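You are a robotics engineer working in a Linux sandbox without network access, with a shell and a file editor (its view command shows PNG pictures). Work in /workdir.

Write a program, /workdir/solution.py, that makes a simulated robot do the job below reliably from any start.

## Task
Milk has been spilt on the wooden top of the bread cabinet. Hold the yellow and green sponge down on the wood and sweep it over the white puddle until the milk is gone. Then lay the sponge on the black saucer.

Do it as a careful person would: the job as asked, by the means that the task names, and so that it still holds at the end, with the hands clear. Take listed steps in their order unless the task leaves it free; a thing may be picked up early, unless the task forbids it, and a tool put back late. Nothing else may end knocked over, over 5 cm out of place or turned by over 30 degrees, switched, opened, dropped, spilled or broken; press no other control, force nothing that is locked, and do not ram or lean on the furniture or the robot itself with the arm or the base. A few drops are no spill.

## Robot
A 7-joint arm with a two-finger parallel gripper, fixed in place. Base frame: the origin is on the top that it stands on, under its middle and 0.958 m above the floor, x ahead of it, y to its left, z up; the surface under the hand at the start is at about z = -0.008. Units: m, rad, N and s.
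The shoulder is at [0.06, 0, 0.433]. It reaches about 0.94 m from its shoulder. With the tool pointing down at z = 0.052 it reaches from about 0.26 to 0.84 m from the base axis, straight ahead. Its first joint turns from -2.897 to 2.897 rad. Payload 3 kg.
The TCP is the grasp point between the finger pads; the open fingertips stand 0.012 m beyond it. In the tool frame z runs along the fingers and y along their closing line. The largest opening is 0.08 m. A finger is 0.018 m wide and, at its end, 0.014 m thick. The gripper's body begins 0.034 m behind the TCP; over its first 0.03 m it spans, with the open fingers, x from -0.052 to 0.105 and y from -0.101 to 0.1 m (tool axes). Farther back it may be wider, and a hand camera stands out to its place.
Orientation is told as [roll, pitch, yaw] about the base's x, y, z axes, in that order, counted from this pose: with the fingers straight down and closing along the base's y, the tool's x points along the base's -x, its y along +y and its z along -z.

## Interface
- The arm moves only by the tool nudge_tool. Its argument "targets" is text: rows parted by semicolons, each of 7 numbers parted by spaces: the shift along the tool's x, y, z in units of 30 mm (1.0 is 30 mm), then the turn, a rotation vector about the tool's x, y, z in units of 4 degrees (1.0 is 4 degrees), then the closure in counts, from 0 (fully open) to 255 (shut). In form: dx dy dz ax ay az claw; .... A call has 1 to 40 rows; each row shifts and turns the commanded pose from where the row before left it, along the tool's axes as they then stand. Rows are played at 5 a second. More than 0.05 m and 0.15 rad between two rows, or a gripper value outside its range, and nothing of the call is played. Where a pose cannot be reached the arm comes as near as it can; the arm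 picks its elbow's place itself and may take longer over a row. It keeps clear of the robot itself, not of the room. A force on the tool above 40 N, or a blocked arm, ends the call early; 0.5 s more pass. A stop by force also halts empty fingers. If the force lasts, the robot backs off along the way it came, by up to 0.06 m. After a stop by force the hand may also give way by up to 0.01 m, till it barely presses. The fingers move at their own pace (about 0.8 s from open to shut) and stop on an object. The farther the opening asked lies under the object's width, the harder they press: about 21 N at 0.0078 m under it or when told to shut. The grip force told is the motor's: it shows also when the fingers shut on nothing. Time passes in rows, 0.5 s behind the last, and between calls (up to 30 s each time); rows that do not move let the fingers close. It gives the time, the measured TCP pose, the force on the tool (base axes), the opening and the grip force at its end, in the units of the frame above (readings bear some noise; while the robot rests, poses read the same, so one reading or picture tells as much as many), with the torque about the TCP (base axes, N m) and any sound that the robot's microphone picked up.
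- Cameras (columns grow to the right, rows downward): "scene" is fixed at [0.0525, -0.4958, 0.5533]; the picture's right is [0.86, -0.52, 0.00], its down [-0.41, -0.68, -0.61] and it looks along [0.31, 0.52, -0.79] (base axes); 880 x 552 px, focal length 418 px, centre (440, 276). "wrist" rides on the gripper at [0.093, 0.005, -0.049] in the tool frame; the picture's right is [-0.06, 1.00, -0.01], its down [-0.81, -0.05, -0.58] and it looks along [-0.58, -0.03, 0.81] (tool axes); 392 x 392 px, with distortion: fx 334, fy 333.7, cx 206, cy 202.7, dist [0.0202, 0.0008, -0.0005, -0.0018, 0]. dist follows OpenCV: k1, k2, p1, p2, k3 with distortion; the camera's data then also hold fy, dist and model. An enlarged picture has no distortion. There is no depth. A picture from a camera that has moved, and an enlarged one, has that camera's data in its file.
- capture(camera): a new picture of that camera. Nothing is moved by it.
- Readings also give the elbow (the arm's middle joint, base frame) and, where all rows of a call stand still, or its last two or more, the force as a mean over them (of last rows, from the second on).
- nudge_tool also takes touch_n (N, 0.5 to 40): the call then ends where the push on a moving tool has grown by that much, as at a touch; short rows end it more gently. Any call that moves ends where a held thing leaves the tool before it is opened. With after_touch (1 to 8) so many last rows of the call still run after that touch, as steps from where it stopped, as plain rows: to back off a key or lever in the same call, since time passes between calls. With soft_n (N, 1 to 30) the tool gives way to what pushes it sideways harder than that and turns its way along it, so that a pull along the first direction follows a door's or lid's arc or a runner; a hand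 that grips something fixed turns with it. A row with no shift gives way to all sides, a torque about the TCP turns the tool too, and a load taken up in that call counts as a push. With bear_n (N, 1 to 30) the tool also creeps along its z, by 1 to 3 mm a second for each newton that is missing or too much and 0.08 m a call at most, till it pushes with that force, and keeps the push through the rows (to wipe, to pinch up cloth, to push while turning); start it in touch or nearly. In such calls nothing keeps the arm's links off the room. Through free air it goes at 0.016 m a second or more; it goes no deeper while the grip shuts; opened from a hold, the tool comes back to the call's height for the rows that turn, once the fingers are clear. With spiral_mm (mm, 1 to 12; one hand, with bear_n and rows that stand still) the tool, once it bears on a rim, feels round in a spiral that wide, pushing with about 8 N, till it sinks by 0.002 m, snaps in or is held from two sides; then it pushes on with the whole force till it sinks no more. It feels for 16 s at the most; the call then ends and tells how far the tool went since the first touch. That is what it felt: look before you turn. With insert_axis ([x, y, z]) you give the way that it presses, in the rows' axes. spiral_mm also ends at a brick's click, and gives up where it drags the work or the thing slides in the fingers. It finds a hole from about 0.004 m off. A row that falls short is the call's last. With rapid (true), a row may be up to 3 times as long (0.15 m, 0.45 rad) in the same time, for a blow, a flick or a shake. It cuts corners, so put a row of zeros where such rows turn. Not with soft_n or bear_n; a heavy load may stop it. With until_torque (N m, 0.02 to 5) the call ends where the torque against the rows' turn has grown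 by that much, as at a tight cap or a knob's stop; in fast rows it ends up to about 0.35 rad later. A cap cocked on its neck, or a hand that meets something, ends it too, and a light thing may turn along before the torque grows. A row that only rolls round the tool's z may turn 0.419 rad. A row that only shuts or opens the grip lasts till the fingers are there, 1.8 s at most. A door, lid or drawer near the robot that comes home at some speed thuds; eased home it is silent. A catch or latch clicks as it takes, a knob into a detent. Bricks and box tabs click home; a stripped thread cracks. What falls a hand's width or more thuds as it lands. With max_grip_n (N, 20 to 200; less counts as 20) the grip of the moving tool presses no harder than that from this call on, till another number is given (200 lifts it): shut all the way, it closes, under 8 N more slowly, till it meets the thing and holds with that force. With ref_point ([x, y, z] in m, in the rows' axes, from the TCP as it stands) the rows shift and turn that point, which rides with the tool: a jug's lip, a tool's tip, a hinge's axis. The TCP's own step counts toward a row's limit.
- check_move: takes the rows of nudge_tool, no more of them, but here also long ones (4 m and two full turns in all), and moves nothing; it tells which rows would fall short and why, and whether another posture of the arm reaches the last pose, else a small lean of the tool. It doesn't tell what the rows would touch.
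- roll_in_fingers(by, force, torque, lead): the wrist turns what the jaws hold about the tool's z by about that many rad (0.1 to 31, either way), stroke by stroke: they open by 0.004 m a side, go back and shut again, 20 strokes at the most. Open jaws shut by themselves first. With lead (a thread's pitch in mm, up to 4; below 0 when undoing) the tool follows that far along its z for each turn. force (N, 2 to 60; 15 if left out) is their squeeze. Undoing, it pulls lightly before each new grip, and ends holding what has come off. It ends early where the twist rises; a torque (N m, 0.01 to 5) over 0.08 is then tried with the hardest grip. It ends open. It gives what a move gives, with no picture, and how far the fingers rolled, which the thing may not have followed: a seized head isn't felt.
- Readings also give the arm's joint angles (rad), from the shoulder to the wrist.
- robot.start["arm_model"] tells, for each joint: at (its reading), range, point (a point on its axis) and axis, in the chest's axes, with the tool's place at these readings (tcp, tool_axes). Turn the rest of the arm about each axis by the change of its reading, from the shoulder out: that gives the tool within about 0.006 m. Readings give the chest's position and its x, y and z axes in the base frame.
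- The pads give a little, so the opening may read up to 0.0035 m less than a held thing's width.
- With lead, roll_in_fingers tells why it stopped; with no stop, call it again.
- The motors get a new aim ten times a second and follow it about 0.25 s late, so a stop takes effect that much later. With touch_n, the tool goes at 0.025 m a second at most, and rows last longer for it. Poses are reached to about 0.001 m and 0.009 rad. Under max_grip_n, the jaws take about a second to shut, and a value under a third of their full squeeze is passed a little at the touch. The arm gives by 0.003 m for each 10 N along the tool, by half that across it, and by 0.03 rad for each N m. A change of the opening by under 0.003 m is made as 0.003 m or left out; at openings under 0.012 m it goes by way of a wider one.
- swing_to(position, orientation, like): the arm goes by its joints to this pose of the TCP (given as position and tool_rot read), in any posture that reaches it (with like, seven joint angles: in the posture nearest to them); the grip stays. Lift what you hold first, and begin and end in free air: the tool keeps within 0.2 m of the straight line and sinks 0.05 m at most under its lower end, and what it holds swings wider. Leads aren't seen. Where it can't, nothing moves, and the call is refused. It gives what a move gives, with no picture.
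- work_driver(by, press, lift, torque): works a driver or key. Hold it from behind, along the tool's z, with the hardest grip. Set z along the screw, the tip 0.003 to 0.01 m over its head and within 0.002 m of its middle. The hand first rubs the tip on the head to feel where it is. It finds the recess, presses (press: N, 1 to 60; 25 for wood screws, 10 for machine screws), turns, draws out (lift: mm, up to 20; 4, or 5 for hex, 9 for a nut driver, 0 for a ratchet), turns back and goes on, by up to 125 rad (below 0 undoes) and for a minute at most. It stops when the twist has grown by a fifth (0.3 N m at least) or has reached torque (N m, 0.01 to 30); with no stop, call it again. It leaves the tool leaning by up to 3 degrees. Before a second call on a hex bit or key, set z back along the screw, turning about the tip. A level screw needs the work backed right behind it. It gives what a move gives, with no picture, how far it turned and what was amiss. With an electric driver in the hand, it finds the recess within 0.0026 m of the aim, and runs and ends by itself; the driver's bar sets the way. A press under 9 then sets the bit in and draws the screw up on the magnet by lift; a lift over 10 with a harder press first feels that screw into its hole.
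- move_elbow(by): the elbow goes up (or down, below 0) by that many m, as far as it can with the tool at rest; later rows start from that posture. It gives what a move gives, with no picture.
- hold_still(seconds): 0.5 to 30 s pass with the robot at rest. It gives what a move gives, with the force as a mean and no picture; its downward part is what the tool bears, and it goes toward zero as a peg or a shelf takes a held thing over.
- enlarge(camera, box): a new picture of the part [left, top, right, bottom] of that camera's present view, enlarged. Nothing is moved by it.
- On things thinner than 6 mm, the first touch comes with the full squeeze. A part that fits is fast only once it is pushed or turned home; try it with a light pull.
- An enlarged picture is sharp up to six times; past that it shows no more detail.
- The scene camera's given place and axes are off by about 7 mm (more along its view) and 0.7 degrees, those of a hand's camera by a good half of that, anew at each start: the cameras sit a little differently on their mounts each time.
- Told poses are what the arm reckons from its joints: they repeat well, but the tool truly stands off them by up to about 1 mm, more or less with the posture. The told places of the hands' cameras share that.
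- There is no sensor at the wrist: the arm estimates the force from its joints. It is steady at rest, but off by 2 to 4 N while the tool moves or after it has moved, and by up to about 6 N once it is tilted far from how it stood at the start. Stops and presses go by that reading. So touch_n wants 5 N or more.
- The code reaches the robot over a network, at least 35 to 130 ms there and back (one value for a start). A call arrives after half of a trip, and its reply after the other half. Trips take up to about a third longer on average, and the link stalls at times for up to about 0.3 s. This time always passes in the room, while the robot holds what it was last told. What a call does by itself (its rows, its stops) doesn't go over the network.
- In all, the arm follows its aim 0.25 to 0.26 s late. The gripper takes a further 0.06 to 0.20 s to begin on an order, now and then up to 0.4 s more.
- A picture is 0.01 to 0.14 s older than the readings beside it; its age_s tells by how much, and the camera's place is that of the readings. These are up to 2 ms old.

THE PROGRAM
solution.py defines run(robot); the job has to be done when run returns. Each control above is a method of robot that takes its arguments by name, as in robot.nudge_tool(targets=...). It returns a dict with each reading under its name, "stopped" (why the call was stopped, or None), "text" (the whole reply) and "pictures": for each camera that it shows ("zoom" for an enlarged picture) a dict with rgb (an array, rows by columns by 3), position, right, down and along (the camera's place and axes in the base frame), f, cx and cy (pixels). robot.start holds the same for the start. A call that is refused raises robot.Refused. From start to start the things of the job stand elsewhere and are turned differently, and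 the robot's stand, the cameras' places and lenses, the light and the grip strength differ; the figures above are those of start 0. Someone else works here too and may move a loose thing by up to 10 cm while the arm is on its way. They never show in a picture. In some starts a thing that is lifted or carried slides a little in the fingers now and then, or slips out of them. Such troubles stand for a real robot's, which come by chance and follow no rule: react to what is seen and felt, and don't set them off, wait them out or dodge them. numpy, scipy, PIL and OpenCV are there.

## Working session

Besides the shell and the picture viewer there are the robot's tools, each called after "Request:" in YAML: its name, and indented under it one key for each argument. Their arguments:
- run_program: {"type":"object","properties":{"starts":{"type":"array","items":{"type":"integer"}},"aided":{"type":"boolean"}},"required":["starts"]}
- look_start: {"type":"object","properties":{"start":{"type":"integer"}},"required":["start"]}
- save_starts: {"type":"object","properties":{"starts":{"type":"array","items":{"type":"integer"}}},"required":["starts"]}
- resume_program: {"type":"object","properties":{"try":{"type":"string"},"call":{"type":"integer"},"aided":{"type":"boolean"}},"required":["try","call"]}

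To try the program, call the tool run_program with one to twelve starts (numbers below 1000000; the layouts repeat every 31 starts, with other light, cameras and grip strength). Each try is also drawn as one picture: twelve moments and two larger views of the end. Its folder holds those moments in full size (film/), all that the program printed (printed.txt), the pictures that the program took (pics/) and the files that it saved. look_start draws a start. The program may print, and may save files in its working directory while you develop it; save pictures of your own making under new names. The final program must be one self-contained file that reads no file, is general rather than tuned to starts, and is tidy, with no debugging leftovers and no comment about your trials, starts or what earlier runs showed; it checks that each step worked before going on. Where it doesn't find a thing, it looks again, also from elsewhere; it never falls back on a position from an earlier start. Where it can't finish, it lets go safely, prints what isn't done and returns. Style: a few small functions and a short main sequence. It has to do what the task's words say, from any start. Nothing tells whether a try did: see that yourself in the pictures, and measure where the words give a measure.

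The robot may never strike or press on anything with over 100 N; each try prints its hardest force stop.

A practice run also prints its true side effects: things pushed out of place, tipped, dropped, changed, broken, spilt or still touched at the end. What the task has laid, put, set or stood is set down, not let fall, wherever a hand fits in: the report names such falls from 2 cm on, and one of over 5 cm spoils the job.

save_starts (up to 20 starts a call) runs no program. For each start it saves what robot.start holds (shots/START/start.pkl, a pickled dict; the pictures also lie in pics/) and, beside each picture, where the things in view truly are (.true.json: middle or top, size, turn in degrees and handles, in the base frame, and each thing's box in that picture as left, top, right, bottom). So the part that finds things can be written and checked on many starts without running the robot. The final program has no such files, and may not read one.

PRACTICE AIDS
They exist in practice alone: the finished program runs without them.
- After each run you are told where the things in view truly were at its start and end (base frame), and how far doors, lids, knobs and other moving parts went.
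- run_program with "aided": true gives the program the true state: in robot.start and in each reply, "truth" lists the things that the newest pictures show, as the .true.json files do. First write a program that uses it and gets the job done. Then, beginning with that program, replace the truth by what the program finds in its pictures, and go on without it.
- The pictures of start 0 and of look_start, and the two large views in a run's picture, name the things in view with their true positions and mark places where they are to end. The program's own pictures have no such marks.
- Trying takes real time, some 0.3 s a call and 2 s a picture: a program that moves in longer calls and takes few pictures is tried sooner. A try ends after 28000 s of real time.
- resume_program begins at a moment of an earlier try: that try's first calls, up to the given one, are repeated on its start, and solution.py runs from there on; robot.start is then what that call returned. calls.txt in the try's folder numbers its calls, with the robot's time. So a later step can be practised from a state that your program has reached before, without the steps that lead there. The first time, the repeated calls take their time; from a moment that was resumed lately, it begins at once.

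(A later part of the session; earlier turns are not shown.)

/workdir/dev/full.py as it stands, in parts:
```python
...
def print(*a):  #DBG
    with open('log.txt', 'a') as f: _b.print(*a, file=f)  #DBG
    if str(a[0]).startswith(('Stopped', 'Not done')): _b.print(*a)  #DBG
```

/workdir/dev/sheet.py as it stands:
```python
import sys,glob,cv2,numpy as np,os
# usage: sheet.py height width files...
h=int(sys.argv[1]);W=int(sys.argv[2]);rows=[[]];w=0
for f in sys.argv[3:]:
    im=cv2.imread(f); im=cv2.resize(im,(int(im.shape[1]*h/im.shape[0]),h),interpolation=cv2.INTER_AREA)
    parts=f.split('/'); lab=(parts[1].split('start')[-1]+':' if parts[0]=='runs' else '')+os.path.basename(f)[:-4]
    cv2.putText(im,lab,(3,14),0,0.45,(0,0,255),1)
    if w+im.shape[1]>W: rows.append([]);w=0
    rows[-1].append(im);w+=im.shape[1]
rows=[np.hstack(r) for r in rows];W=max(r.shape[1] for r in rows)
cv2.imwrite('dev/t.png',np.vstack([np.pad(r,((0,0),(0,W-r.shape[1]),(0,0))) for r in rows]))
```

```bash
cd /workdir && grep -v "route" runs/033_start940012/log.txt | cut -c1-190 | sed -n '1,70p' | grep -v "gap\|straighten\|held"; echo; grep "wall\|locate\|route" runs/040_start640432/log.txt | cut -c1-160
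```

```text
  t4 15 {} [-1.464  0.258  0.291 -0.134  0.3  ] F [0.6, 1.8, 0.9] g 0.08 0.1 q [-1.  -0.6 -0.5  2.9 -0.3  1.1  0.4]  []
   wall [1.   0.01] 0.5000671334300822 2
locate puddle [ 0.107 -0.279] -> [ 0.111 -0.263] 
clutter 0 inf
  t8 5 {} [-1.03   0.32   0.193 -0.105  0.043] F [-2.2, 1.1, 1.6] g 0.08 0.1 q [-1.1 -0.1  0.1  2.9  0.   0.3  0.1]  []
   wall [1.   0.01] 0.5000671334300822 2
locate saucer [ 0.258 -0.33 ] -> [ 0.26 -0.31] [ 0.853  0.26  -0.31   0.862  0.995  0.972]
  t12 13 {} [ 0.412  0.264  0.106 -0.123  0.226] F [-0.8, 1.1, -0.2] g 0.08 0.0 q [-0.2  0.3  0.4  2.9 -0.7  0.2  0.6]  []
   wall [1.   0.01] 0.5000671334300822 2
locate sponge [0.282 0.126] -> [0.286 0.137 2.749 0.06 ] 
  t16 8 {} [ 0.561  0.26   0.06  -0.956  0.057] F [-0.6, 0.6, -0.8] g 0.08 0.0 q [ 0.5  0.6  0.2  2.9  0.3 -0.3  0.7]  []
hover [0.277 0.149 2.747 0.06 ]
  t18 1 {} [ 0.62   0.261  0.06  -1.02   0.058] F [-1.6, 1.8, 0.3] g 0.08 0.0 q [ 0.6  0.5  0.1  2.9  0.2 -0.3  0.9]  []
hover [0.276 0.152 2.745 0.06 ]
  t20 7 {'touch_n': 9} [ 0.622  0.261  0.035 -1.021  0.058] F [-0.6, 2.2, -0.1] g 0.08 0.0 q [ 0.6  0.7  0.   2.9  0.  -0.3  1. ]  []
  t26 42 {'touch_n': 9} [ 0.626  0.262  0.007 -1.025  0.054] F [-2.0, 0.3, 1.9] g 0.08 0.1 q [ 0.6  0.8  0.   2.8  0.  -0.4  1. ] stopped in row 26: the force on the tool changed by as much 
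touch 0.0074 [0.11, -0.45, 0.11]
  t27 1 {} [ 0.625  0.262  0.018 -1.024  0.054] F [-1.8, 1.5, 0.3] g 0.08 0.1 q [ 0.6  0.7  0.   2.8  0.  -0.4  1. ]  []
  t31 3 {} [ 0.625  0.261  0.055 -1.023  0.055] F [-2.0, 1.1, -1.3] g 0.0334 7.9 q [ 0.6  0.6  0.   2.9  0.  -0.3  1. ]  []
overhang 0.004946225784384202 -0.06326250378474545
  t34 12 {} [-0.42   0.275  0.064 -0.126  0.054] F [-1.3, 0.7, -0.6] g 0.0334 7.9 q [-0.3  0.5 -0.2  2.9 -0.5 -0.2  0.5]  []
  t39 13 {} [-1.516  0.29   0.054  0.815  0.053] F [-0.9, 2.7, 0.6] g 0.0334 8.7 q [-1.4  0.6 -0.2  2.8 -0.6 -0.2 -0.3]  []
wipe [-1.513  0.29   0.018  0.815  0.05 ] [0.003 1.   ]
  t40 2 {} [-1.514  0.29   0.03   0.815  0.052] F [-1.1, -0.6, 1.4] g 0.0334 8.2 q [-1.4  0.7 -0.2  2.8 -0.6 -0.3 -0.3]  []
  t42 16 {'touch_n': 5} [-1.513  0.291  0.018  0.817  0.05 ] F [-1.6, 0.8, 3.4] g 0.0336 9.4 q [-1.4  0.7 -0.3  2.7 -0.5 -0.3 -0.3] stopped in row 10: the force on the tool changed by as muc
  t46 15 {'bear_n': 5} [-1.51   0.288  0.015  0.817  0.049] F [0.6, 3.1, 3.5] g 0.0336 9.1 q [-1.3  0.8 -0.3  2.7 -0.5 -0.3 -0.3]  []
  t50 16 {'bear_n': 5} [-1.549  0.28   0.014  0.849  0.05 ] F [1.1, 3.6, 4.4] g 0.0336 9.2 q [-1.4  0.8 -0.3  2.8 -0.6 -0.4 -0.3]  []
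  t54 18 {'bear_n': 5} [-1.479  0.3    0.014  0.78   0.056] F [0.1, 3.1, 6.1] g 0.0336 8.9 q [-1.3  0.7 -0.2  2.7 -0.5 -0.3 -0.3]  []
  t58 16 {'bear_n': 5} [-1.513  0.29   0.014  0.818  0.044] F [0.6, 2.5, 5.5] g 0.0336 9.4 q [-1.3  0.8 -0.3  2.7 -0.5 -0.3 -0.3]  []
  t62 16 {'bear_n': 5} [-1.551  0.281  0.013  0.855  0.056] F [-0.1, 5.4, 4.7] g 0.0336 9.4 q [-1.4  0.8 -0.3  2.8 -0.6 -0.4 -0.3]  []
  t66 18 {'bear_n': 5} [-1.48   0.3    0.014  0.781  0.052] F [0.4, 3.9, 4.9] g 0.0336 9.4 q [-1.3  0.7 -0.2  2.7 -0.5 -0.3 -0.3]  []
  t67 3 {} [-1.482  0.3    0.054  0.781  0.048] F [-2.7, 2.6, -1.2] g 0.0334 8.9 q [-1.4  0.6 -0.2  2.8 -0.6 -0.2 -0.3]  []
  t70 5 {} [-1.373  0.323  0.171  0.946  0.142] F [-1.6, 2.6, 0.6] g 0.0334 8.1 q [-1.8  0.1  0.4  2.9 -0.1  0.4 -0.9]  []
   wall [1.   0.01] 0.5000671334300822 2
doubtful 16
  t74 11 {} [-1.427  0.329  0.17   1.751  0.302] F [-0.5, 3.4, 0.6] g 0.0334 7.9 q [-1.8  0.1  0.4  2.7 -0.1  0.6 -1.7]  []
  t76 11 {} [-1.477  0.334  0.171  2.581  0.471] F [-2.6, 0.1, 0.6] g 0.0334 8.1 q [-1.9  0.2  0.4  2.6 -0.1  0.8 -2.5]  []
   wall [1.   0.01] 0.5000671334300822 2
doubtful 0
  t79 9 {} [-0.938  0.381  0.223  2.542  0.003] F [-1.1, 0.7, -0.8] g 0.0334 8.3 q [-1.6 -0.1  0.7  2.8  0.1  0.4 -2.6]  []
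   wall [1.   0.01] 0.5000671334300822 2
locate saucer [ 0.26 -0.31] -> [ 0.316 -0.288] [ 0.911  0.316 -0.288  0.918  0.996  1.   ]
  t81 3 {} [-0.809  0.387  0.218  2.507 -0.006] F [-0.4, 1.6, -0.4] g 0.0334 8.0 q [-1.5 -0.   0.7  2.8  0.   0.4 -2.5]  []
   wall [1.   0.01] 0.5000671334300822 2
locate saucer [ 0.316 -0.288] -> [ 0.32  -0.286] [ 0.921  0.32  -0.286  0.921  1.     1.   ]
  t83 4 {} [-0.84   0.39   0.124  2.413  0.006] F [-0.9, 1.8, -0.1] g 0.0334 8.2 q [-1.3  0.4  0.3  2.7 -0.7  0.2 -1.9]  []
over [ 0.316 -0.288] 0.8278527113047958
  t87 13 {'touch_n': 9} [-0.841  0.39   0.061  2.414  0.002] F [-0.4, 0.9, 0.2] g 0.0334 8.0 q [-1.1  0.6  0.1  2.5 -0.9  0.  -1.7]  []
  t91 25 {'touch_n': 5} [-0.84   0.389  0.027  2.414  0.005] F [-0.9, 0.9, 3.8] g 0.0336 9.2 q [-0.9  0.7 -0.1  2.5 -1.  -0.1 -1.6] stopped in row 20: the force on the tool changed by as muc
  t95 1 {} [-0.843  0.389  0.035  2.417  0.005] F [0.0, 0.3, 0.3] g 0.0666 0.2 q [-1.   0.7 -0.1  2.5 -1.  -0.  -1.6]  []
  t98 3 {} [-0.841  0.389  0.07   2.415  0.002] F [-1.3, 0.6, -0.6] g 0.0796 0.1 q [-1.1  0.6  0.1  2.6 -0.9  0.1 -1.7]  []
  t102 3 {} [-0.881  0.421  0.142  2.233  0.002] F [-1.2, 2.3, 1.0] g 0.0796 0.0 q [-0.8  0.3 -0.   2.6  0.1  0.2 -2.3]  []
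   wall [1.   0.01] 0.5000671334300822 2
locate saucer [ 0.32  -0.286] -> [ 0.316 -0.294] [ 0.82   0.316 -0.294  0.839  0.989  0.861]
laid [ 0.32  -0.276  1.599  0.06 ] [ 0.316 -0.294]

   route [ 0.441  0.505  0.261 -0.441  0.   ] [ 0.905  0.412  0.272 -0.702  0.   ] firm 0.145 0.087 0.088 loose 1.000 True
locate puddle [0.398 0.321] -> [0.395 0.324] 
   route [ 0.904  0.411  0.272 -0.705 -0.001] [ 1.21   0.331  0.209 -0.702  0.24 ] firm 0.088 0.074 0.074 loose 1.000 True
locate saucer [0.212 0.27 ] -> [0.21  0.274] [0.847 0.21  0.274 0.858 0.994 0.895]
   route [ 1.21   0.331  0.209 -0.699  0.243] [ 0.539  0.281  0.114 -0.538  0.459] firm 0.075 0.075 0.089 loose 0.068 True
locate sponge [0.262 0.107] -> [0.261 0.113 2.373 0.06 ] 
   route [ 0.538  0.281  0.114 -0.536  0.451] [ 0.537  0.229  0.06  -1.306  0.06 ] firm 0.087 0.003 0.003 loose 0.068 True
   route [ 0.539  0.227  0.059 -1.311  0.067] [ 0.652  0.455  0.059 -0.129  0.   ] firm 0.003 0.003 0.089 loose 0.068 True
   route [ 0.645  0.468  0.057 -0.125  0.002] [ 0.794  0.507  0.204 -0.058  0.   ] firm 0.087 0.087 0.137 loose 0.068 True
   route [ 0.795  0.506  0.203 -0.062  0.004] [1.153 0.344 0.238 0.095 0.   ] firm 0.137 0.036 0.036 loose 1.000 True
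locate saucer [0.21  0.274] -> [0.212 0.274] [0.885 0.212 0.274 0.895 0.994 0.998]
   route [ 1.149  0.343  0.237  0.101 -0.005] [1.06  0.311 0.129 0.51  0.   ] firm 0.034 0.021 0.023 loose 0.068 True
   route [1.061 0.31  0.074 0.51  0.003] [1.082 0.327 0.148 0.512 0.211] firm 0.033 0.033 0.072 loose 0.068 True
locate saucer [0.212 0.274] -> [0.212 0.272] [0.893 0.212 0.272 0.893 1.    0.998]
   route [1.083 0.327 0.148 0.513 0.204] [1.083 0.327 0.199 0.513 0.204] firm 0.070 0.063 0.063 loose 1.000 True
```

```bash
cd /workdir && python3 dev/sheet.py 392 1650 runs/040_start640432/pics/*.png | head; for d in runs/03[1-9]_* runs/04*; do [ -f $d/log.txt ] && ! grep -q "   wall" $d/log.txt && echo nowall $d; done
```

```text
nowall runs/036_start857921
nowall runs/040_start640432
```

View /workdir/dev/t.png

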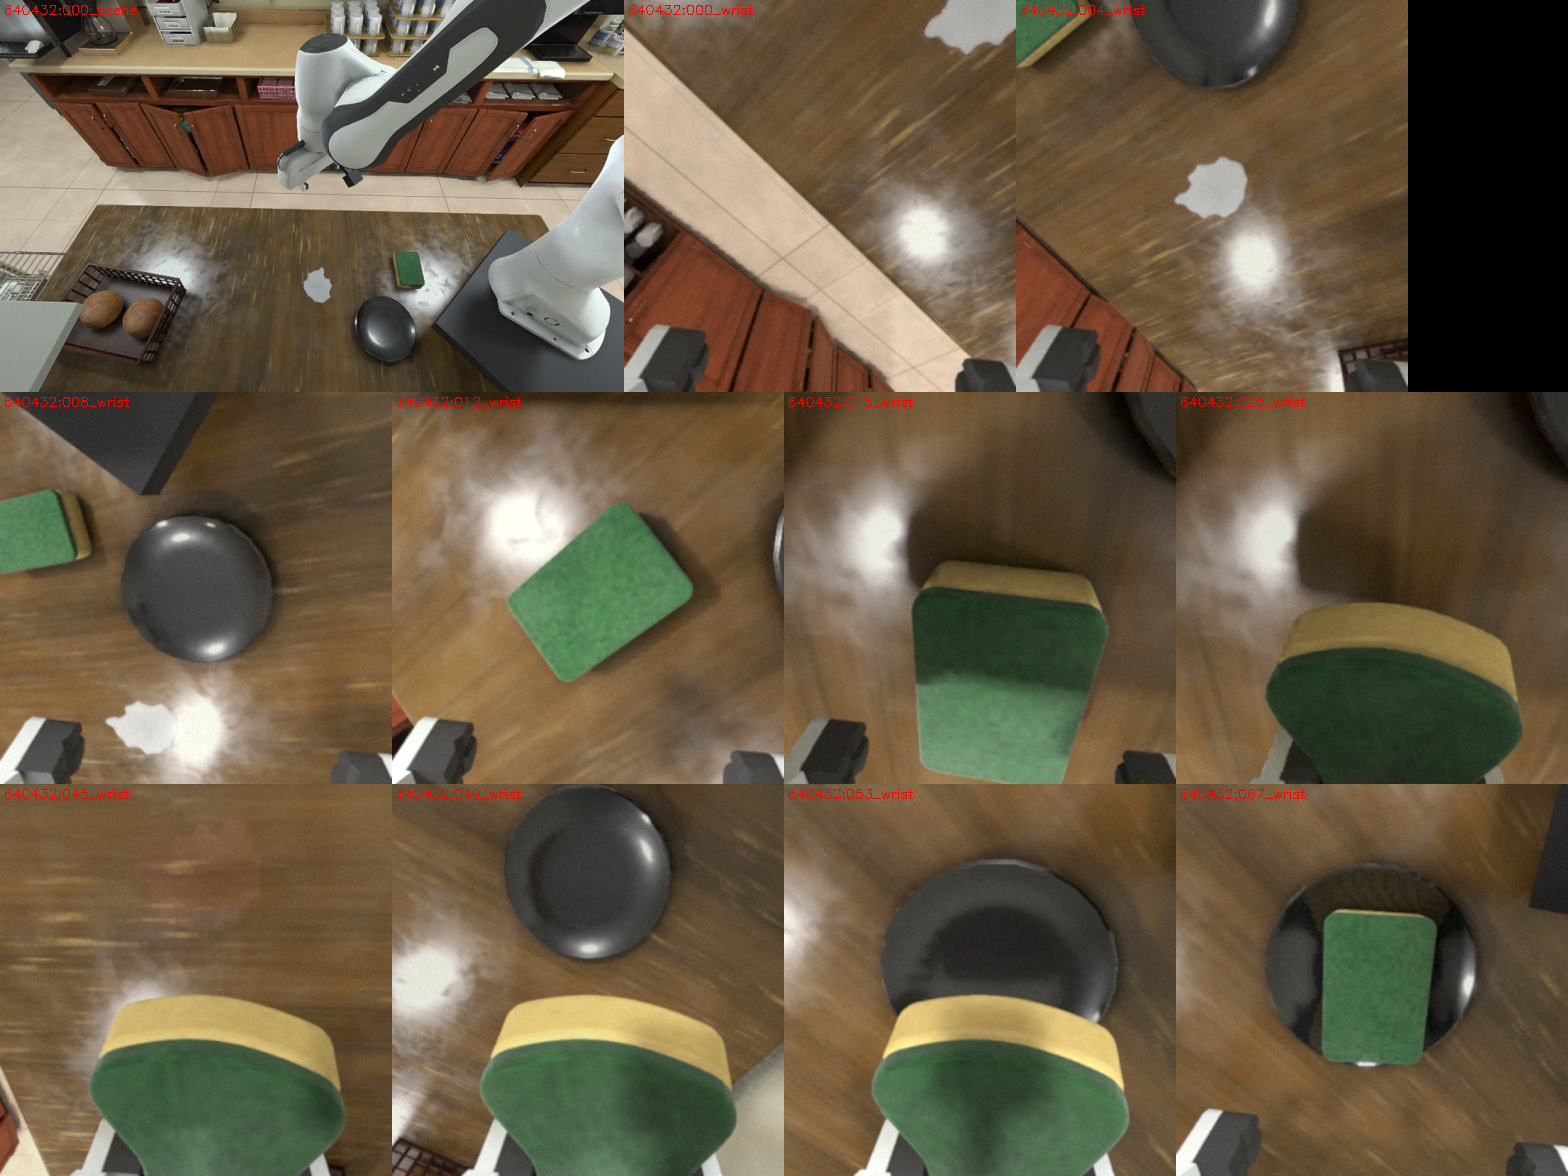

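```bash
cd /workdir && python3 -c "
import random;random.seed(11)
for L in ([13,14,15,16,17,18,19,0,30,20,24,1],[2,3,4,12,16,17,18,25,27,28,29,30]): print([31*random.randrange(100,32000)+k for k in L])"
```

```text
[462626, 882522, 571717, 873503, 941921, 796656, 476117, 462055, 518970, 871678, 599781, 195983]
[190652, 819705, 523098, 486371, 642925, 626775, 808622, 192225, 98731, 456751, 311300, 147156]
```

Request:
run_program:
  starts: [462626,882522,571717,873503,941921,796656,476117,462055,518970,871678,599781,195983]

```text
start 462626: the program ran to its end; ended at 90 s after 59 calls; force stops 0; side effects: none; picture: runs/042_start462626/film.png
truly, at the start (base frame, m): sponge middle [0.389, -0.085, 0.01]; saucer middle [0.328, 0.222, 0.005], turned 9.0 degrees
truly, at the end (base frame, m): sponge middle [0.328, 0.225, 0.021]; saucer middle [0.328, 0.222, 0.005], turned 9.0 degrees
truly, parts that move: utensil drawer slides from 0 (shut) to 340 (open) mm: 35.5 at the start, 35.5 to 35.5 on the way, 35.5 at the end; order pad drawer slides from 0 (shut) to 340 (open) mm: 0 at the start, 0 to 0 on the way, 0 at the end

start 882522: the program ran to its end; ended at 102 s after 62 calls; force stops 0; side effects: none; picture: runs/042_start882522/film.png
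truly, at the start (base frame, m): sponge middle [0.233, 0.374, 0.009]; saucer middle [0.403, 0.391, 0.003], turned 90.0 degrees
truly, at the end (base frame, m): sponge middle [0.403, 0.387, 0.02]; saucer middle [0.403, 0.391, 0.003], turned 90.0 degrees
truly, parts that move: order pad drawer slides from 0 (shut) to 340 (open) mm: 0 at the start, 0 to 0 on the way, 0 at the end

start 571717: the program ran to its end; ended at 113 s after 67 calls; force stops 0; side effects: none; picture: runs/042_start571717/film.png
truly, at the start (base frame, m): sponge middle [0.076, 0.311, 0.012]; saucer middle [0.429, 0.351, 0.006], turned -148.0 degrees
truly, at the end (base frame, m): sponge middle [0.428, 0.349, 0.023]; saucer middle [0.429, 0.351, 0.006], turned -148.0 degrees
truly, parts that move: utensil drawer slides from 0 (shut) to 340 (open) mm: 0 at the start, 0 to 0 on the way, 0 at the end; order pad drawer slides from 0 (shut) to 340 (open) mm: 0 at the start, 0 to 0 on the way, 0 at the end

start 873503: the program ran to its end; ended at 127 s after 81 calls; force stops 0; side effects: none; picture: runs/042_start873503/film.png
truly, at the start (base frame, m): sponge middle [0.037, -0.191, 0.015]; saucer middle [0.304, -0.111, 0.009], turned 56.0 degrees
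truly, at the end (base frame, m): sponge middle [0.303, -0.113, 0.026]; saucer middle [0.304, -0.111, 0.009], turned 56.0 degrees

start 941921: the program ran to its end; ended at 295 s after 206 calls; force stops 0; side effects: none; picture: runs/042_start941921/film.png
truly, at the start (base frame, m): sponge middle [0.015, -0.216, 0.01]; saucer middle [0.223, 0.153, 0.005], turned -55.0 degrees; bread roll middle [0.594, -0.5, 0.021]; roll basket middle [0.654, -0.5, 0.029], turned 0.0 degrees
truly, at the end (base frame, m): sponge middle [-0.007, -0.233, 0.01]; saucer middle [0.223, 0.153, 0.005], turned -55.0 degrees
truly, parts that move: utensil drawer slides from 0 (shut) to 340 (open) mm: 0 at the start, 0 to 0 on the way, 0 at the end
Stopped: the sponge could not be picked up.
Not done: wiping up the milk and laying the sponge on the saucer.

start 796656: the program ran to its end; ended at 109 s after 64 calls; force stops 0; side effects: none; picture: runs/042_start796656/film.png
truly, at the start (base frame, m): sponge middle [0.206, 0.223, 0.01]; saucer middle [0.392, 0.332, 0.004], turned -93.0 degrees
truly, at the end (base frame, m): sponge middle [0.388, 0.332, 0.021]; saucer middle [0.392, 0.332, 0.004], turned -93.0 degrees
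truly, parts that move: utensil drawer slides from 0 (shut) to 340 (open) mm: 0 at the start, 0 to 0 on the way, 0 at the end; order pad drawer slides from 0 (shut) to 340 (open) mm: 0 at the start, 0 to 0 on the way, 0 at the end

start 476117: the program ran to its end; ended at 92 s after 58 calls; force stops 0; side effects: none; picture: runs/042_start476117/film.png
truly, at the start (base frame, m): sponge middle [0.068, -0.232, 0.014]; saucer middle [0.263, -0.332, 0.009], turned -149.0 degrees
truly, at the end (base frame, m): sponge middle [0.27, -0.332, 0.026]; saucer middle [0.263, -0.332, 0.009], turned -149.0 degrees

start 462055: the program ran to its end; ended at 119 s after 77 calls; force stops 0; side effects: none; picture: runs/042_start462055/film.png
truly, at the start (base frame, m): sponge middle [0.051, -0.249, 0.008]; saucer middle [0.265, -0.03, 0.003], turned -98.0 degrees
truly, at the end (base frame, m): sponge middle [0.261, -0.026, 0.022]; saucer middle [0.276, -0.021, 0.003], turned -97.0 degrees
truly, parts that move: utensil drawer slides from 0 (shut) to 340 (open) mm: 35.5 at the start, 35.5 to 35.5 on the way, 35.5 at the end

start 518970: the program ran to its end; ended at 109 s after 62 calls; force stops 0; side effects: none; picture: runs/042_start518970/film.png
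truly, at the start (base frame, m): sponge middle [0.294, 0.144, 0.008]; saucer middle [0.267, -0.322, 0.003], turned 20.0 degrees
truly, at the end (base frame, m): sponge middle [0.264, -0.321, 0.019]; saucer middle [0.267, -0.322, 0.003], turned 20.0 degrees

start 871678: the program ran to its end; ended at 108 s after 65 calls; force stops 0; side effects: none; picture: runs/042_start871678/film.png
truly, at the start (base frame, m): sponge middle [0.011, -0.2, 0.015]; saucer middle [0.455, 0.076, 0.009], turned -43.0 degrees; bread roll middle [0.748, -0.096, 0.026]; roll basket middle [0.808, -0.101, 0.033], turned -5.0 degrees
truly, at the end (base frame, m): sponge middle [0.452, 0.078, 0.026]; saucer middle [0.455, 0.076, 0.009], turned -43.0 degrees; bread roll middle [0.748, -0.096, 0.026]
truly, parts that move: utensil drawer slides from 0 (shut) to 340 (open) mm: 0 at the start, 0 to 0 on the way, 0 at the end

start 599781: the program ran to its end; ended at 132 s after 81 calls; force stops 0; side effects: none; picture: runs/042_start599781/film.png
truly, at the start (base frame, m): sponge middle [0.207, -0.12, 0.015]; saucer middle [0.385, -0.163, 0.009], turned 72.0 degrees
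truly, at the end (base frame, m): sponge middle [0.386, -0.163, 0.026]; saucer middle [0.385, -0.163, 0.009], turned 72.0 degrees

start 195983: the program ran to its end; ended at 175 s after 93 calls; force stops 0; side effects: none; picture: runs/042_start195983/film.png
truly, at the start (base frame, m): sponge middle [0.231, 0.205, 0.006]; saucer middle [0.361, 0.172, 0.001], turned 168.0 degrees
truly, at the end (base frame, m): sponge middle [0.368, 0.17, 0.018]; saucer middle [0.361, 0.172, 0.001], turned 168.0 degrees
```

Request:
run_program:
  starts: [190652,819705,523098,486371,642925,626775,808622,192225,98731,456751,311300,147156]

```text
start 190652: the program ran to its end; ended at 129 s after 70 calls; force stops 0; side effects: none; picture: runs/043_start190652/film.png
truly, at the start (base frame, m): sponge middle [0.044, 0.294, 0.009]; saucer middle [0.304, 0.137, 0.004], turned -20.0 degrees
truly, at the end (base frame, m): sponge middle [0.306, 0.139, 0.02]; saucer middle [0.304, 0.137, 0.004], turned -20.0 degrees

start 819705: the program ran to its end; ended at 98 s after 63 calls; force stops 0; side effects: none; picture: runs/043_start819705/film.png
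truly, at the start (base frame, m): sponge middle [0.261, 0.113, 0.012]; saucer middle [0.213, 0.273, 0.006], turned 150.0 degrees
truly, at the end (base frame, m): sponge middle [0.214, 0.272, 0.023]; saucer middle [0.213, 0.273, 0.006], turned 150.0 degrees

start 523098: the program ran to its end; ended at 97 s after 63 calls; force stops 0; side effects: none; picture: runs/043_start523098/film.png
truly, at the start (base frame, m): sponge middle [0.333, -0.013, 0.009]; saucer middle [0.322, 0.281, 0.004], turned -64.0 degrees; bread roll middle [0.825, 0.171, 0.02]
truly, at the end (base frame, m): sponge middle [0.322, 0.284, 0.02]; saucer middle [0.322, 0.281, 0.004], turned -64.0 degrees
truly, parts that move: utensil drawer slides from 0 (shut) to 340 (open) mm: 0 at the start, 0 to 0 on the way, 0 at the end; order pad drawer slides from 0 (shut) to 340 (open) mm: 0 at the start, 0 to 0 on the way, 0 at the end

start 486371: the program ran to its end; ended at 207 s after 133 calls; force stops 0; side effects: none; picture: runs/043_start486371/film.png
truly, at the start (base frame, m): sponge middle [0.022, -0.195, 0.015]; saucer middle [0.44, 0.009, 0.01], turned 16.0 degrees
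truly, at the end (base frame, m): sponge middle [0.44, 0.015, 0.027]; saucer middle [0.44, 0.009, 0.01], turned 16.0 degrees
truly, parts that move: utensil drawer slides from 0 (shut) to 340 (open) mm: 0 at the start, 0 to 0 on the way, 0 at the end

start 642925: the program ran to its end; ended at 131 s after 81 calls; force stops 0; side effects: none; picture: runs/043_start642925/film.png
truly, at the start (base frame, m): sponge middle [0.037, -0.191, 0.015]; saucer middle [0.304, -0.111, 0.009], turned 56.0 degrees
truly, at the end (base frame, m): sponge middle [0.303, -0.107, 0.026]; saucer middle [0.304, -0.111, 0.009], turned 56.0 degrees

start 626775: the program ran to its end; ended at 147 s after 94 calls; force stops 0; side effects: none; picture: runs/043_start626775/film.png
truly, at the start (base frame, m): sponge middle [0.015, -0.216, 0.01]; saucer middle [0.223, 0.153, 0.005], turned -55.0 degrees
truly, at the end (base frame, m): sponge middle [0.219, 0.151, 0.022]; saucer middle [0.223, 0.157, 0.005], turned -55.0 degrees

start 808622: the program ran to its end; ended at 110 s after 66 calls; force stops 0; side effects: none; picture: runs/043_start808622/film.png
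truly, at the start (base frame, m): sponge middle [0.206, 0.223, 0.01]; saucer middle [0.392, 0.332, 0.004], turned -93.0 degrees
truly, at the end (base frame, m): sponge middle [0.391, 0.328, 0.021]; saucer middle [0.392, 0.332, 0.004], turned -93.0 degrees
truly, parts that move: utensil drawer slides from 0 (shut) to 340 (open) mm: 0 at the start, 0 to 0 on the way, 0 at the end; order pad drawer slides from 0 (shut) to 340 (open) mm: 0 at the start, 0 to 0 on the way, 0 at the end

start 192225: the program ran to its end; ended at 121 s after 83 calls; force stops 0; side effects: none; picture: runs/043_start192225/film.png
truly, at the start (base frame, m): sponge middle [0.008, 0.294, 0.013]; saucer middle [0.358, 0.262, 0.008], turned 171.0 degrees
truly, at the end (base frame, m): sponge middle [0.36, 0.258, 0.025]; saucer middle [0.358, 0.262, 0.008], turned 171.0 degrees
truly, parts that move: utensil drawer slides from 0 (shut) to 340 (open) mm: 0 at the start, 0 to 0 on the way, 0 at the end

start 98731: the program ran to its end; ended at 109 s after 69 calls; force stops 0; side effects: none; picture: runs/043_start98731/film.png
truly, at the start (base frame, m): sponge middle [0.149, -0.252, 0.006]; saucer middle [0.368, 0.053, 0.001], turned 130.0 degrees
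truly, at the end (base frame, m): sponge middle [0.369, 0.058, 0.017]; saucer middle [0.368, 0.053, 0.001], turned 130.0 degrees
truly, parts that move: utensil drawer slides from 0 (shut) to 340 (open) mm: 61.9 at the start, 61.9 to 61.9 on the way, 61.9 at the end; order pad drawer slides from 0 (shut) to 340 (open) mm: 0 at the start, 0 to 0 on the way, 0 at the end

start 456751: the program ran to its end; ended at 120 s after 73 calls; force stops 0; side effects: none; picture: runs/043_start456751/film.png
truly, at the start (base frame, m): sponge middle [0.017, 0.31, 0.01]; saucer middle [0.222, 0.24, 0.005], turned -118.0 degrees
truly, at the end (base frame, m): sponge middle [0.221, 0.236, 0.021]; saucer middle [0.222, 0.24, 0.005], turned -118.0 degrees; utensil drawer middle [0.137, 0.0, -0.194], slid to 0.0 (shut 0.0, open 0.34)
truly, parts that move: utensil drawer slides from 0 (shut) to 340 (open) mm: 0 at the start, 0 to 0 on the way, 0 at the end; order pad drawer slides from 0 (shut) to 340 (open) mm: 0 at the start, 0 to 0 on the way, 0 at the end

start 311300: the program ran to its end; ended at 103 s after 61 calls; force stops 0; side effects: none; picture: runs/043_start311300/film.png
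truly, at the start (base frame, m): sponge middle [0.028, -0.304, 0.011]; saucer middle [0.309, 0.011, 0.005], turned -16.0 degrees; bread roll middle [0.169, -0.701, 0.022]
truly, at the end (base frame, m): sponge middle [0.304, 0.012, 0.022]; saucer middle [0.309, 0.011, 0.005], turned -16.0 degrees

start 147156: the program ran to its end; ended at 99 s after 62 calls; force stops 0; side effects: none; picture: runs/043_start147156/film.png
truly, at the start (base frame, m): sponge middle [0.294, 0.144, 0.008]; saucer middle [0.267, -0.322, 0.003], turned 20.0 degrees
truly, at the end (base frame, m): sponge middle [0.267, -0.316, 0.02]; saucer middle [0.267, -0.322, 0.003], turned 20.0 degrees; bread roll middle [0.363, -0.725, 0.02]; roll basket middle [0.316, -0.762, 0.027], turned -142.0 degrees
```

```bash
cd /workdir; for N in 042 043; do python3 dev/sum.py $N; python3 dev/drags.py $N; done
```

```text
195983 pu sa(0.89) sp NOAP DRAG sp h h T2 o12 W(l0.05 f0.021 c0.068) d1 d0 sa(0.88) sa(0.84)
462055 pu sa(0.90) wall(0.463>0.469,0.011) sp h T5 o6 W(l0. f0.052 c1.) d0 sa(0.92) MOVED sa(0.91) MOVED sa(0.91) MOVED sa(0.88)
462626 pu sa(0.87) wall(0.472>0.470,0.011) sp h T6 o7 W(l0. f0.052 c0.068) d0 sa(0.79) sa(0.87)
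476117 pu sa(0.91) sp h T16 o-4 W(l0. f0.052 c0.068) d15 d0 sa(0.79) sa(0.83)
518970 pu sa(0.91) sp h T5 o3 W(l0.05 f0.008 c1.) d13 d0 sa(0.92) sa(0.88)
571717 pu sa(0.92) sp! sp h T8 o8 W(l0. f0.052 c1.) d0 sa(0.93) sa(0.93)
599781 pu sa(0.90) sp NOAP DRAG sp h T12 o4 W(l0. f0.052 c0.068) d0 sa!(0.38) sa(0.86) sa(0.86)
796656 pu! pu sa(0.89) sp h T6 o6 W(l0. f0.052 c0.068) d0 sa(0.93) sa(0.89)
871678 pu sa(0.93) sp h T12 o13 W(l0. f0.052 c0.068) d0 sa(0.87) sa(0.91)
873503 pu sa(0.87) sp NOAP DRAG sp h h T11 o8 W(l0. f0.052 c0.068) d0 sa(0.87) sa(0.84)
882522 pu sa(0.84) wall(0.504>0.502,0.011) sp h T5 o12 W(l0. f0.052 c1.) d0 sa(0.90) sa(0.90)
941921 pu sa(0.80) wall(0.430>0.437,0.011) sp NOAP DRAG sp h NOAP DRAG LEFT sp h NOAP DRAG LEFT sp h NOAP DRAG sp h NOAP DRAG sp h NOAP DRAG sp h NOAP DRAG sp NOAP DRAG
042_start195983 lean 0.20 spin  2.33 twist  0.00 | way-az -1.41 way-long  0.97 | plan 46 turn -1.20 | got   8 side -17 turn -1.20 w [0.06]| z 19 9.8 Fxy 0.6 Fz 1.2
042_start599781 lean 0.30 spin  1.08 twist  0.00 | way-az -0.59 way-long -0.10 | plan 79 turn  0.00 | got  80 side  -0 turn  0.01 w [0.06]| z 25 5.2 Fxy 1.2 Fz -2.8
042_start873503 lean 0.40 spin  3.35 twist -0.00 | way-az  0.06 way-long  1.42 | plan 80 turn  0.00 | got  65 side   7 turn  0.18 w [0.06]| z 29 9.0 Fxy 2.5 Fz 1.7
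042_start941921 lean 0.10 spin -1.12 twist -0.00 | way-az  0.40 way-long -0.05 | plan 30 turn  0.00 | got  26 side  -4 turn  0.01 w [0.06]| z 25 7.1 Fxy 2.6 Fz -1.0
042_start941921 lean 0.10 spin -1.11 twist  0.00 | way-az  0.44 way-long -0.03 | plan 29 turn -0.00 | got   9 side  -6 turn  0.05 w [0.06]| z 29 7.9 Fxy 1.6 Fz -1.6
042_start941921 lean 0.10 spin -1.04 twist -0.00 | way-az  0.42 way-long -0.11 | plan 30 turn  0.00 | got  26 side   2 turn -0.02 w [0.06]| z 30 6.6 Fxy 2.5 Fz -3.3
042_start941921 lean 0.10 spin -1.08 twist  0.00 | way-az  0.41 way-long -0.08 | plan 30 turn -0.00 | got   9 side  -7 turn  0.07 w [0.06]| z 30 7.2 Fxy 1.3 Fz 0.4
042_start941921 lean 0.10 spin -0.99 twist  0.00 | way-az  0.42 way-long -0.16 | plan 30 turn -0.00 | got   9 side  -4 turn  0.07 w [0.06]| z 28 6.4 Fxy 1.6 Fz -0.1
042_start941921 lean 0.20 spin -0.89 twist -0.00 | way-az  0.44 way-long -0.24 | plan 50 turn  0.00 | got  13 side  -1 turn  0.08 w [0.06]| z 28 6.7 Fxy 1.4 Fz -1.4
042_start941921 lean 0.20 spin -0.77 twist -0.00 | way-az  0.45 way-long -0.35 | plan 50 turn  0.00 | got  14 side  -2 turn  0.11 w [0.06]| z 28 7.3 Fxy 2.9 Fz -1.0
98731 pu sa(0.88) wall(0.285>0.282,0.012) sp h h T2 o12 W(l0. f0.052 c0.068) d0 sa(0.87) sa(0.85)
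147156 pu sa(0.89) sp h h T4 o9 W(l0.05 f0.018 c1.) d0 sa(0.85) sa(0.88)
190652 pu sa(0.88) sp h! T5 o4 W(l0.1 f0.019 c1.) d299 d0 sa(0.84) sa(0.84)
192225 pu! pu sa(0.88) wall(0.473>0.481,0.012) sp NOAP DRAG sp h T10 LEFT o7 W(l0. f0.052 c1.) d27 d0 sa(0.91) sa(0.89)
311300 pu sa(0.85) wall(0.448>0.468,0.011) sp h h T6 o13 W(l0. f0.052 c0.059) d0 sa(0.85) sa(0.81)
456751 pu! pu sa(0.87) wall(0.452>0.468,0.012) sp h h T6 o8 W(l0. f0.052 c1.) d0 sa(0.79) sa(0.90)
486371 pu sa(0.88) sp NOAP DRAG LEFT sp sp h NOAP DRAG LEFT sp sp NOAP DRAG LEFT sp h! T13 o4 W(l0. f0.052 c0.068) d0 sa(0.89) sa(0.80)
523098 pu! pu sa(0.89) wall(0.435>0.470,0.012) sp h! T6 o6 W(l0. f0.052 c0.068) d0 sa(0.90) sa(0.87)
626775 pu sa(0.85) wall(0.415>0.435,0.012) sp NOAP DRAG sp h T7 o2 W(l0. f0.052 c1.) d0 sa(0.69) MOVED sa(0.62) MOVED sa(0.73) MOVED sa(0.93)
642925 pu sa(0.86) sp NOAP DRAG sp h h T11 o9 W(l0. f0.052 c1.) d0 sa(0.88) sa(0.88)
808622 pu! pu sa(0.87) sp h T6 o13 W(l0. f0.052 c0.068) d0 sa(0.89) sa(0.91)
819705 pu sa(0.88) wall(0.306>0.319,0.012) sp h T11 o4 W(l0. f0.052 c0.068) d0 sa(0.87) sa(0.85)
043_start192225 lean 0.30 spin  0.56 twist -1.57 | way-az -0.98 way-long -1.55 | plan 49 turn  0.00 | got  50 side   0 turn  0.04 w [0.06]| z 27 7.7 Fxy 0.9 Fz -0.9
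043_start486371 lean 0.30 spin  3.41 twist -0.25 | way-az  1.36 way-long -0.72 | plan 110 turn  0.00 | got  59 side  -1 turn -0.33 w [0.06]| z 30 7.8 Fxy 1.7 Fz 0.3
043_start486371 lean 0.30 spin  2.69 twist -0.00 | way-az  0.05 way-long -1.07 | plan 50 turn  0.00 | got   1 side -11 turn -0.09 w [0.06]| z 29 9.4 Fxy 0.3 Fz -0.9
043_start486371 lean 0.20 spin  2.65 twist -0.00 | way-az  0.12 way-long -0.96 | plan 30 turn -0.00 | got  32 side  -0 turn -0.02 w [0.06]| z 29 9.2 Fxy 1.4 Fz 0.6
043_start626775 lean 0.10 spin -1.10 twist -0.00 | way-az  0.42 way-long -0.05 | plan 30 turn  0.00 | got  22 side   0 turn -0.11 w [0.06]| z 24 7.5 Fxy 3.4 Fz -1.2
043_start642925 lean 0.40 spin  2.94 twist  0.00 | way-az -0.34 way-long  1.43 | plan 80 turn  0.00 | got  83 side   1 turn -0.06 w [0.06]| z 28 7.6 Fxy 0.9 Fz -1.3
```

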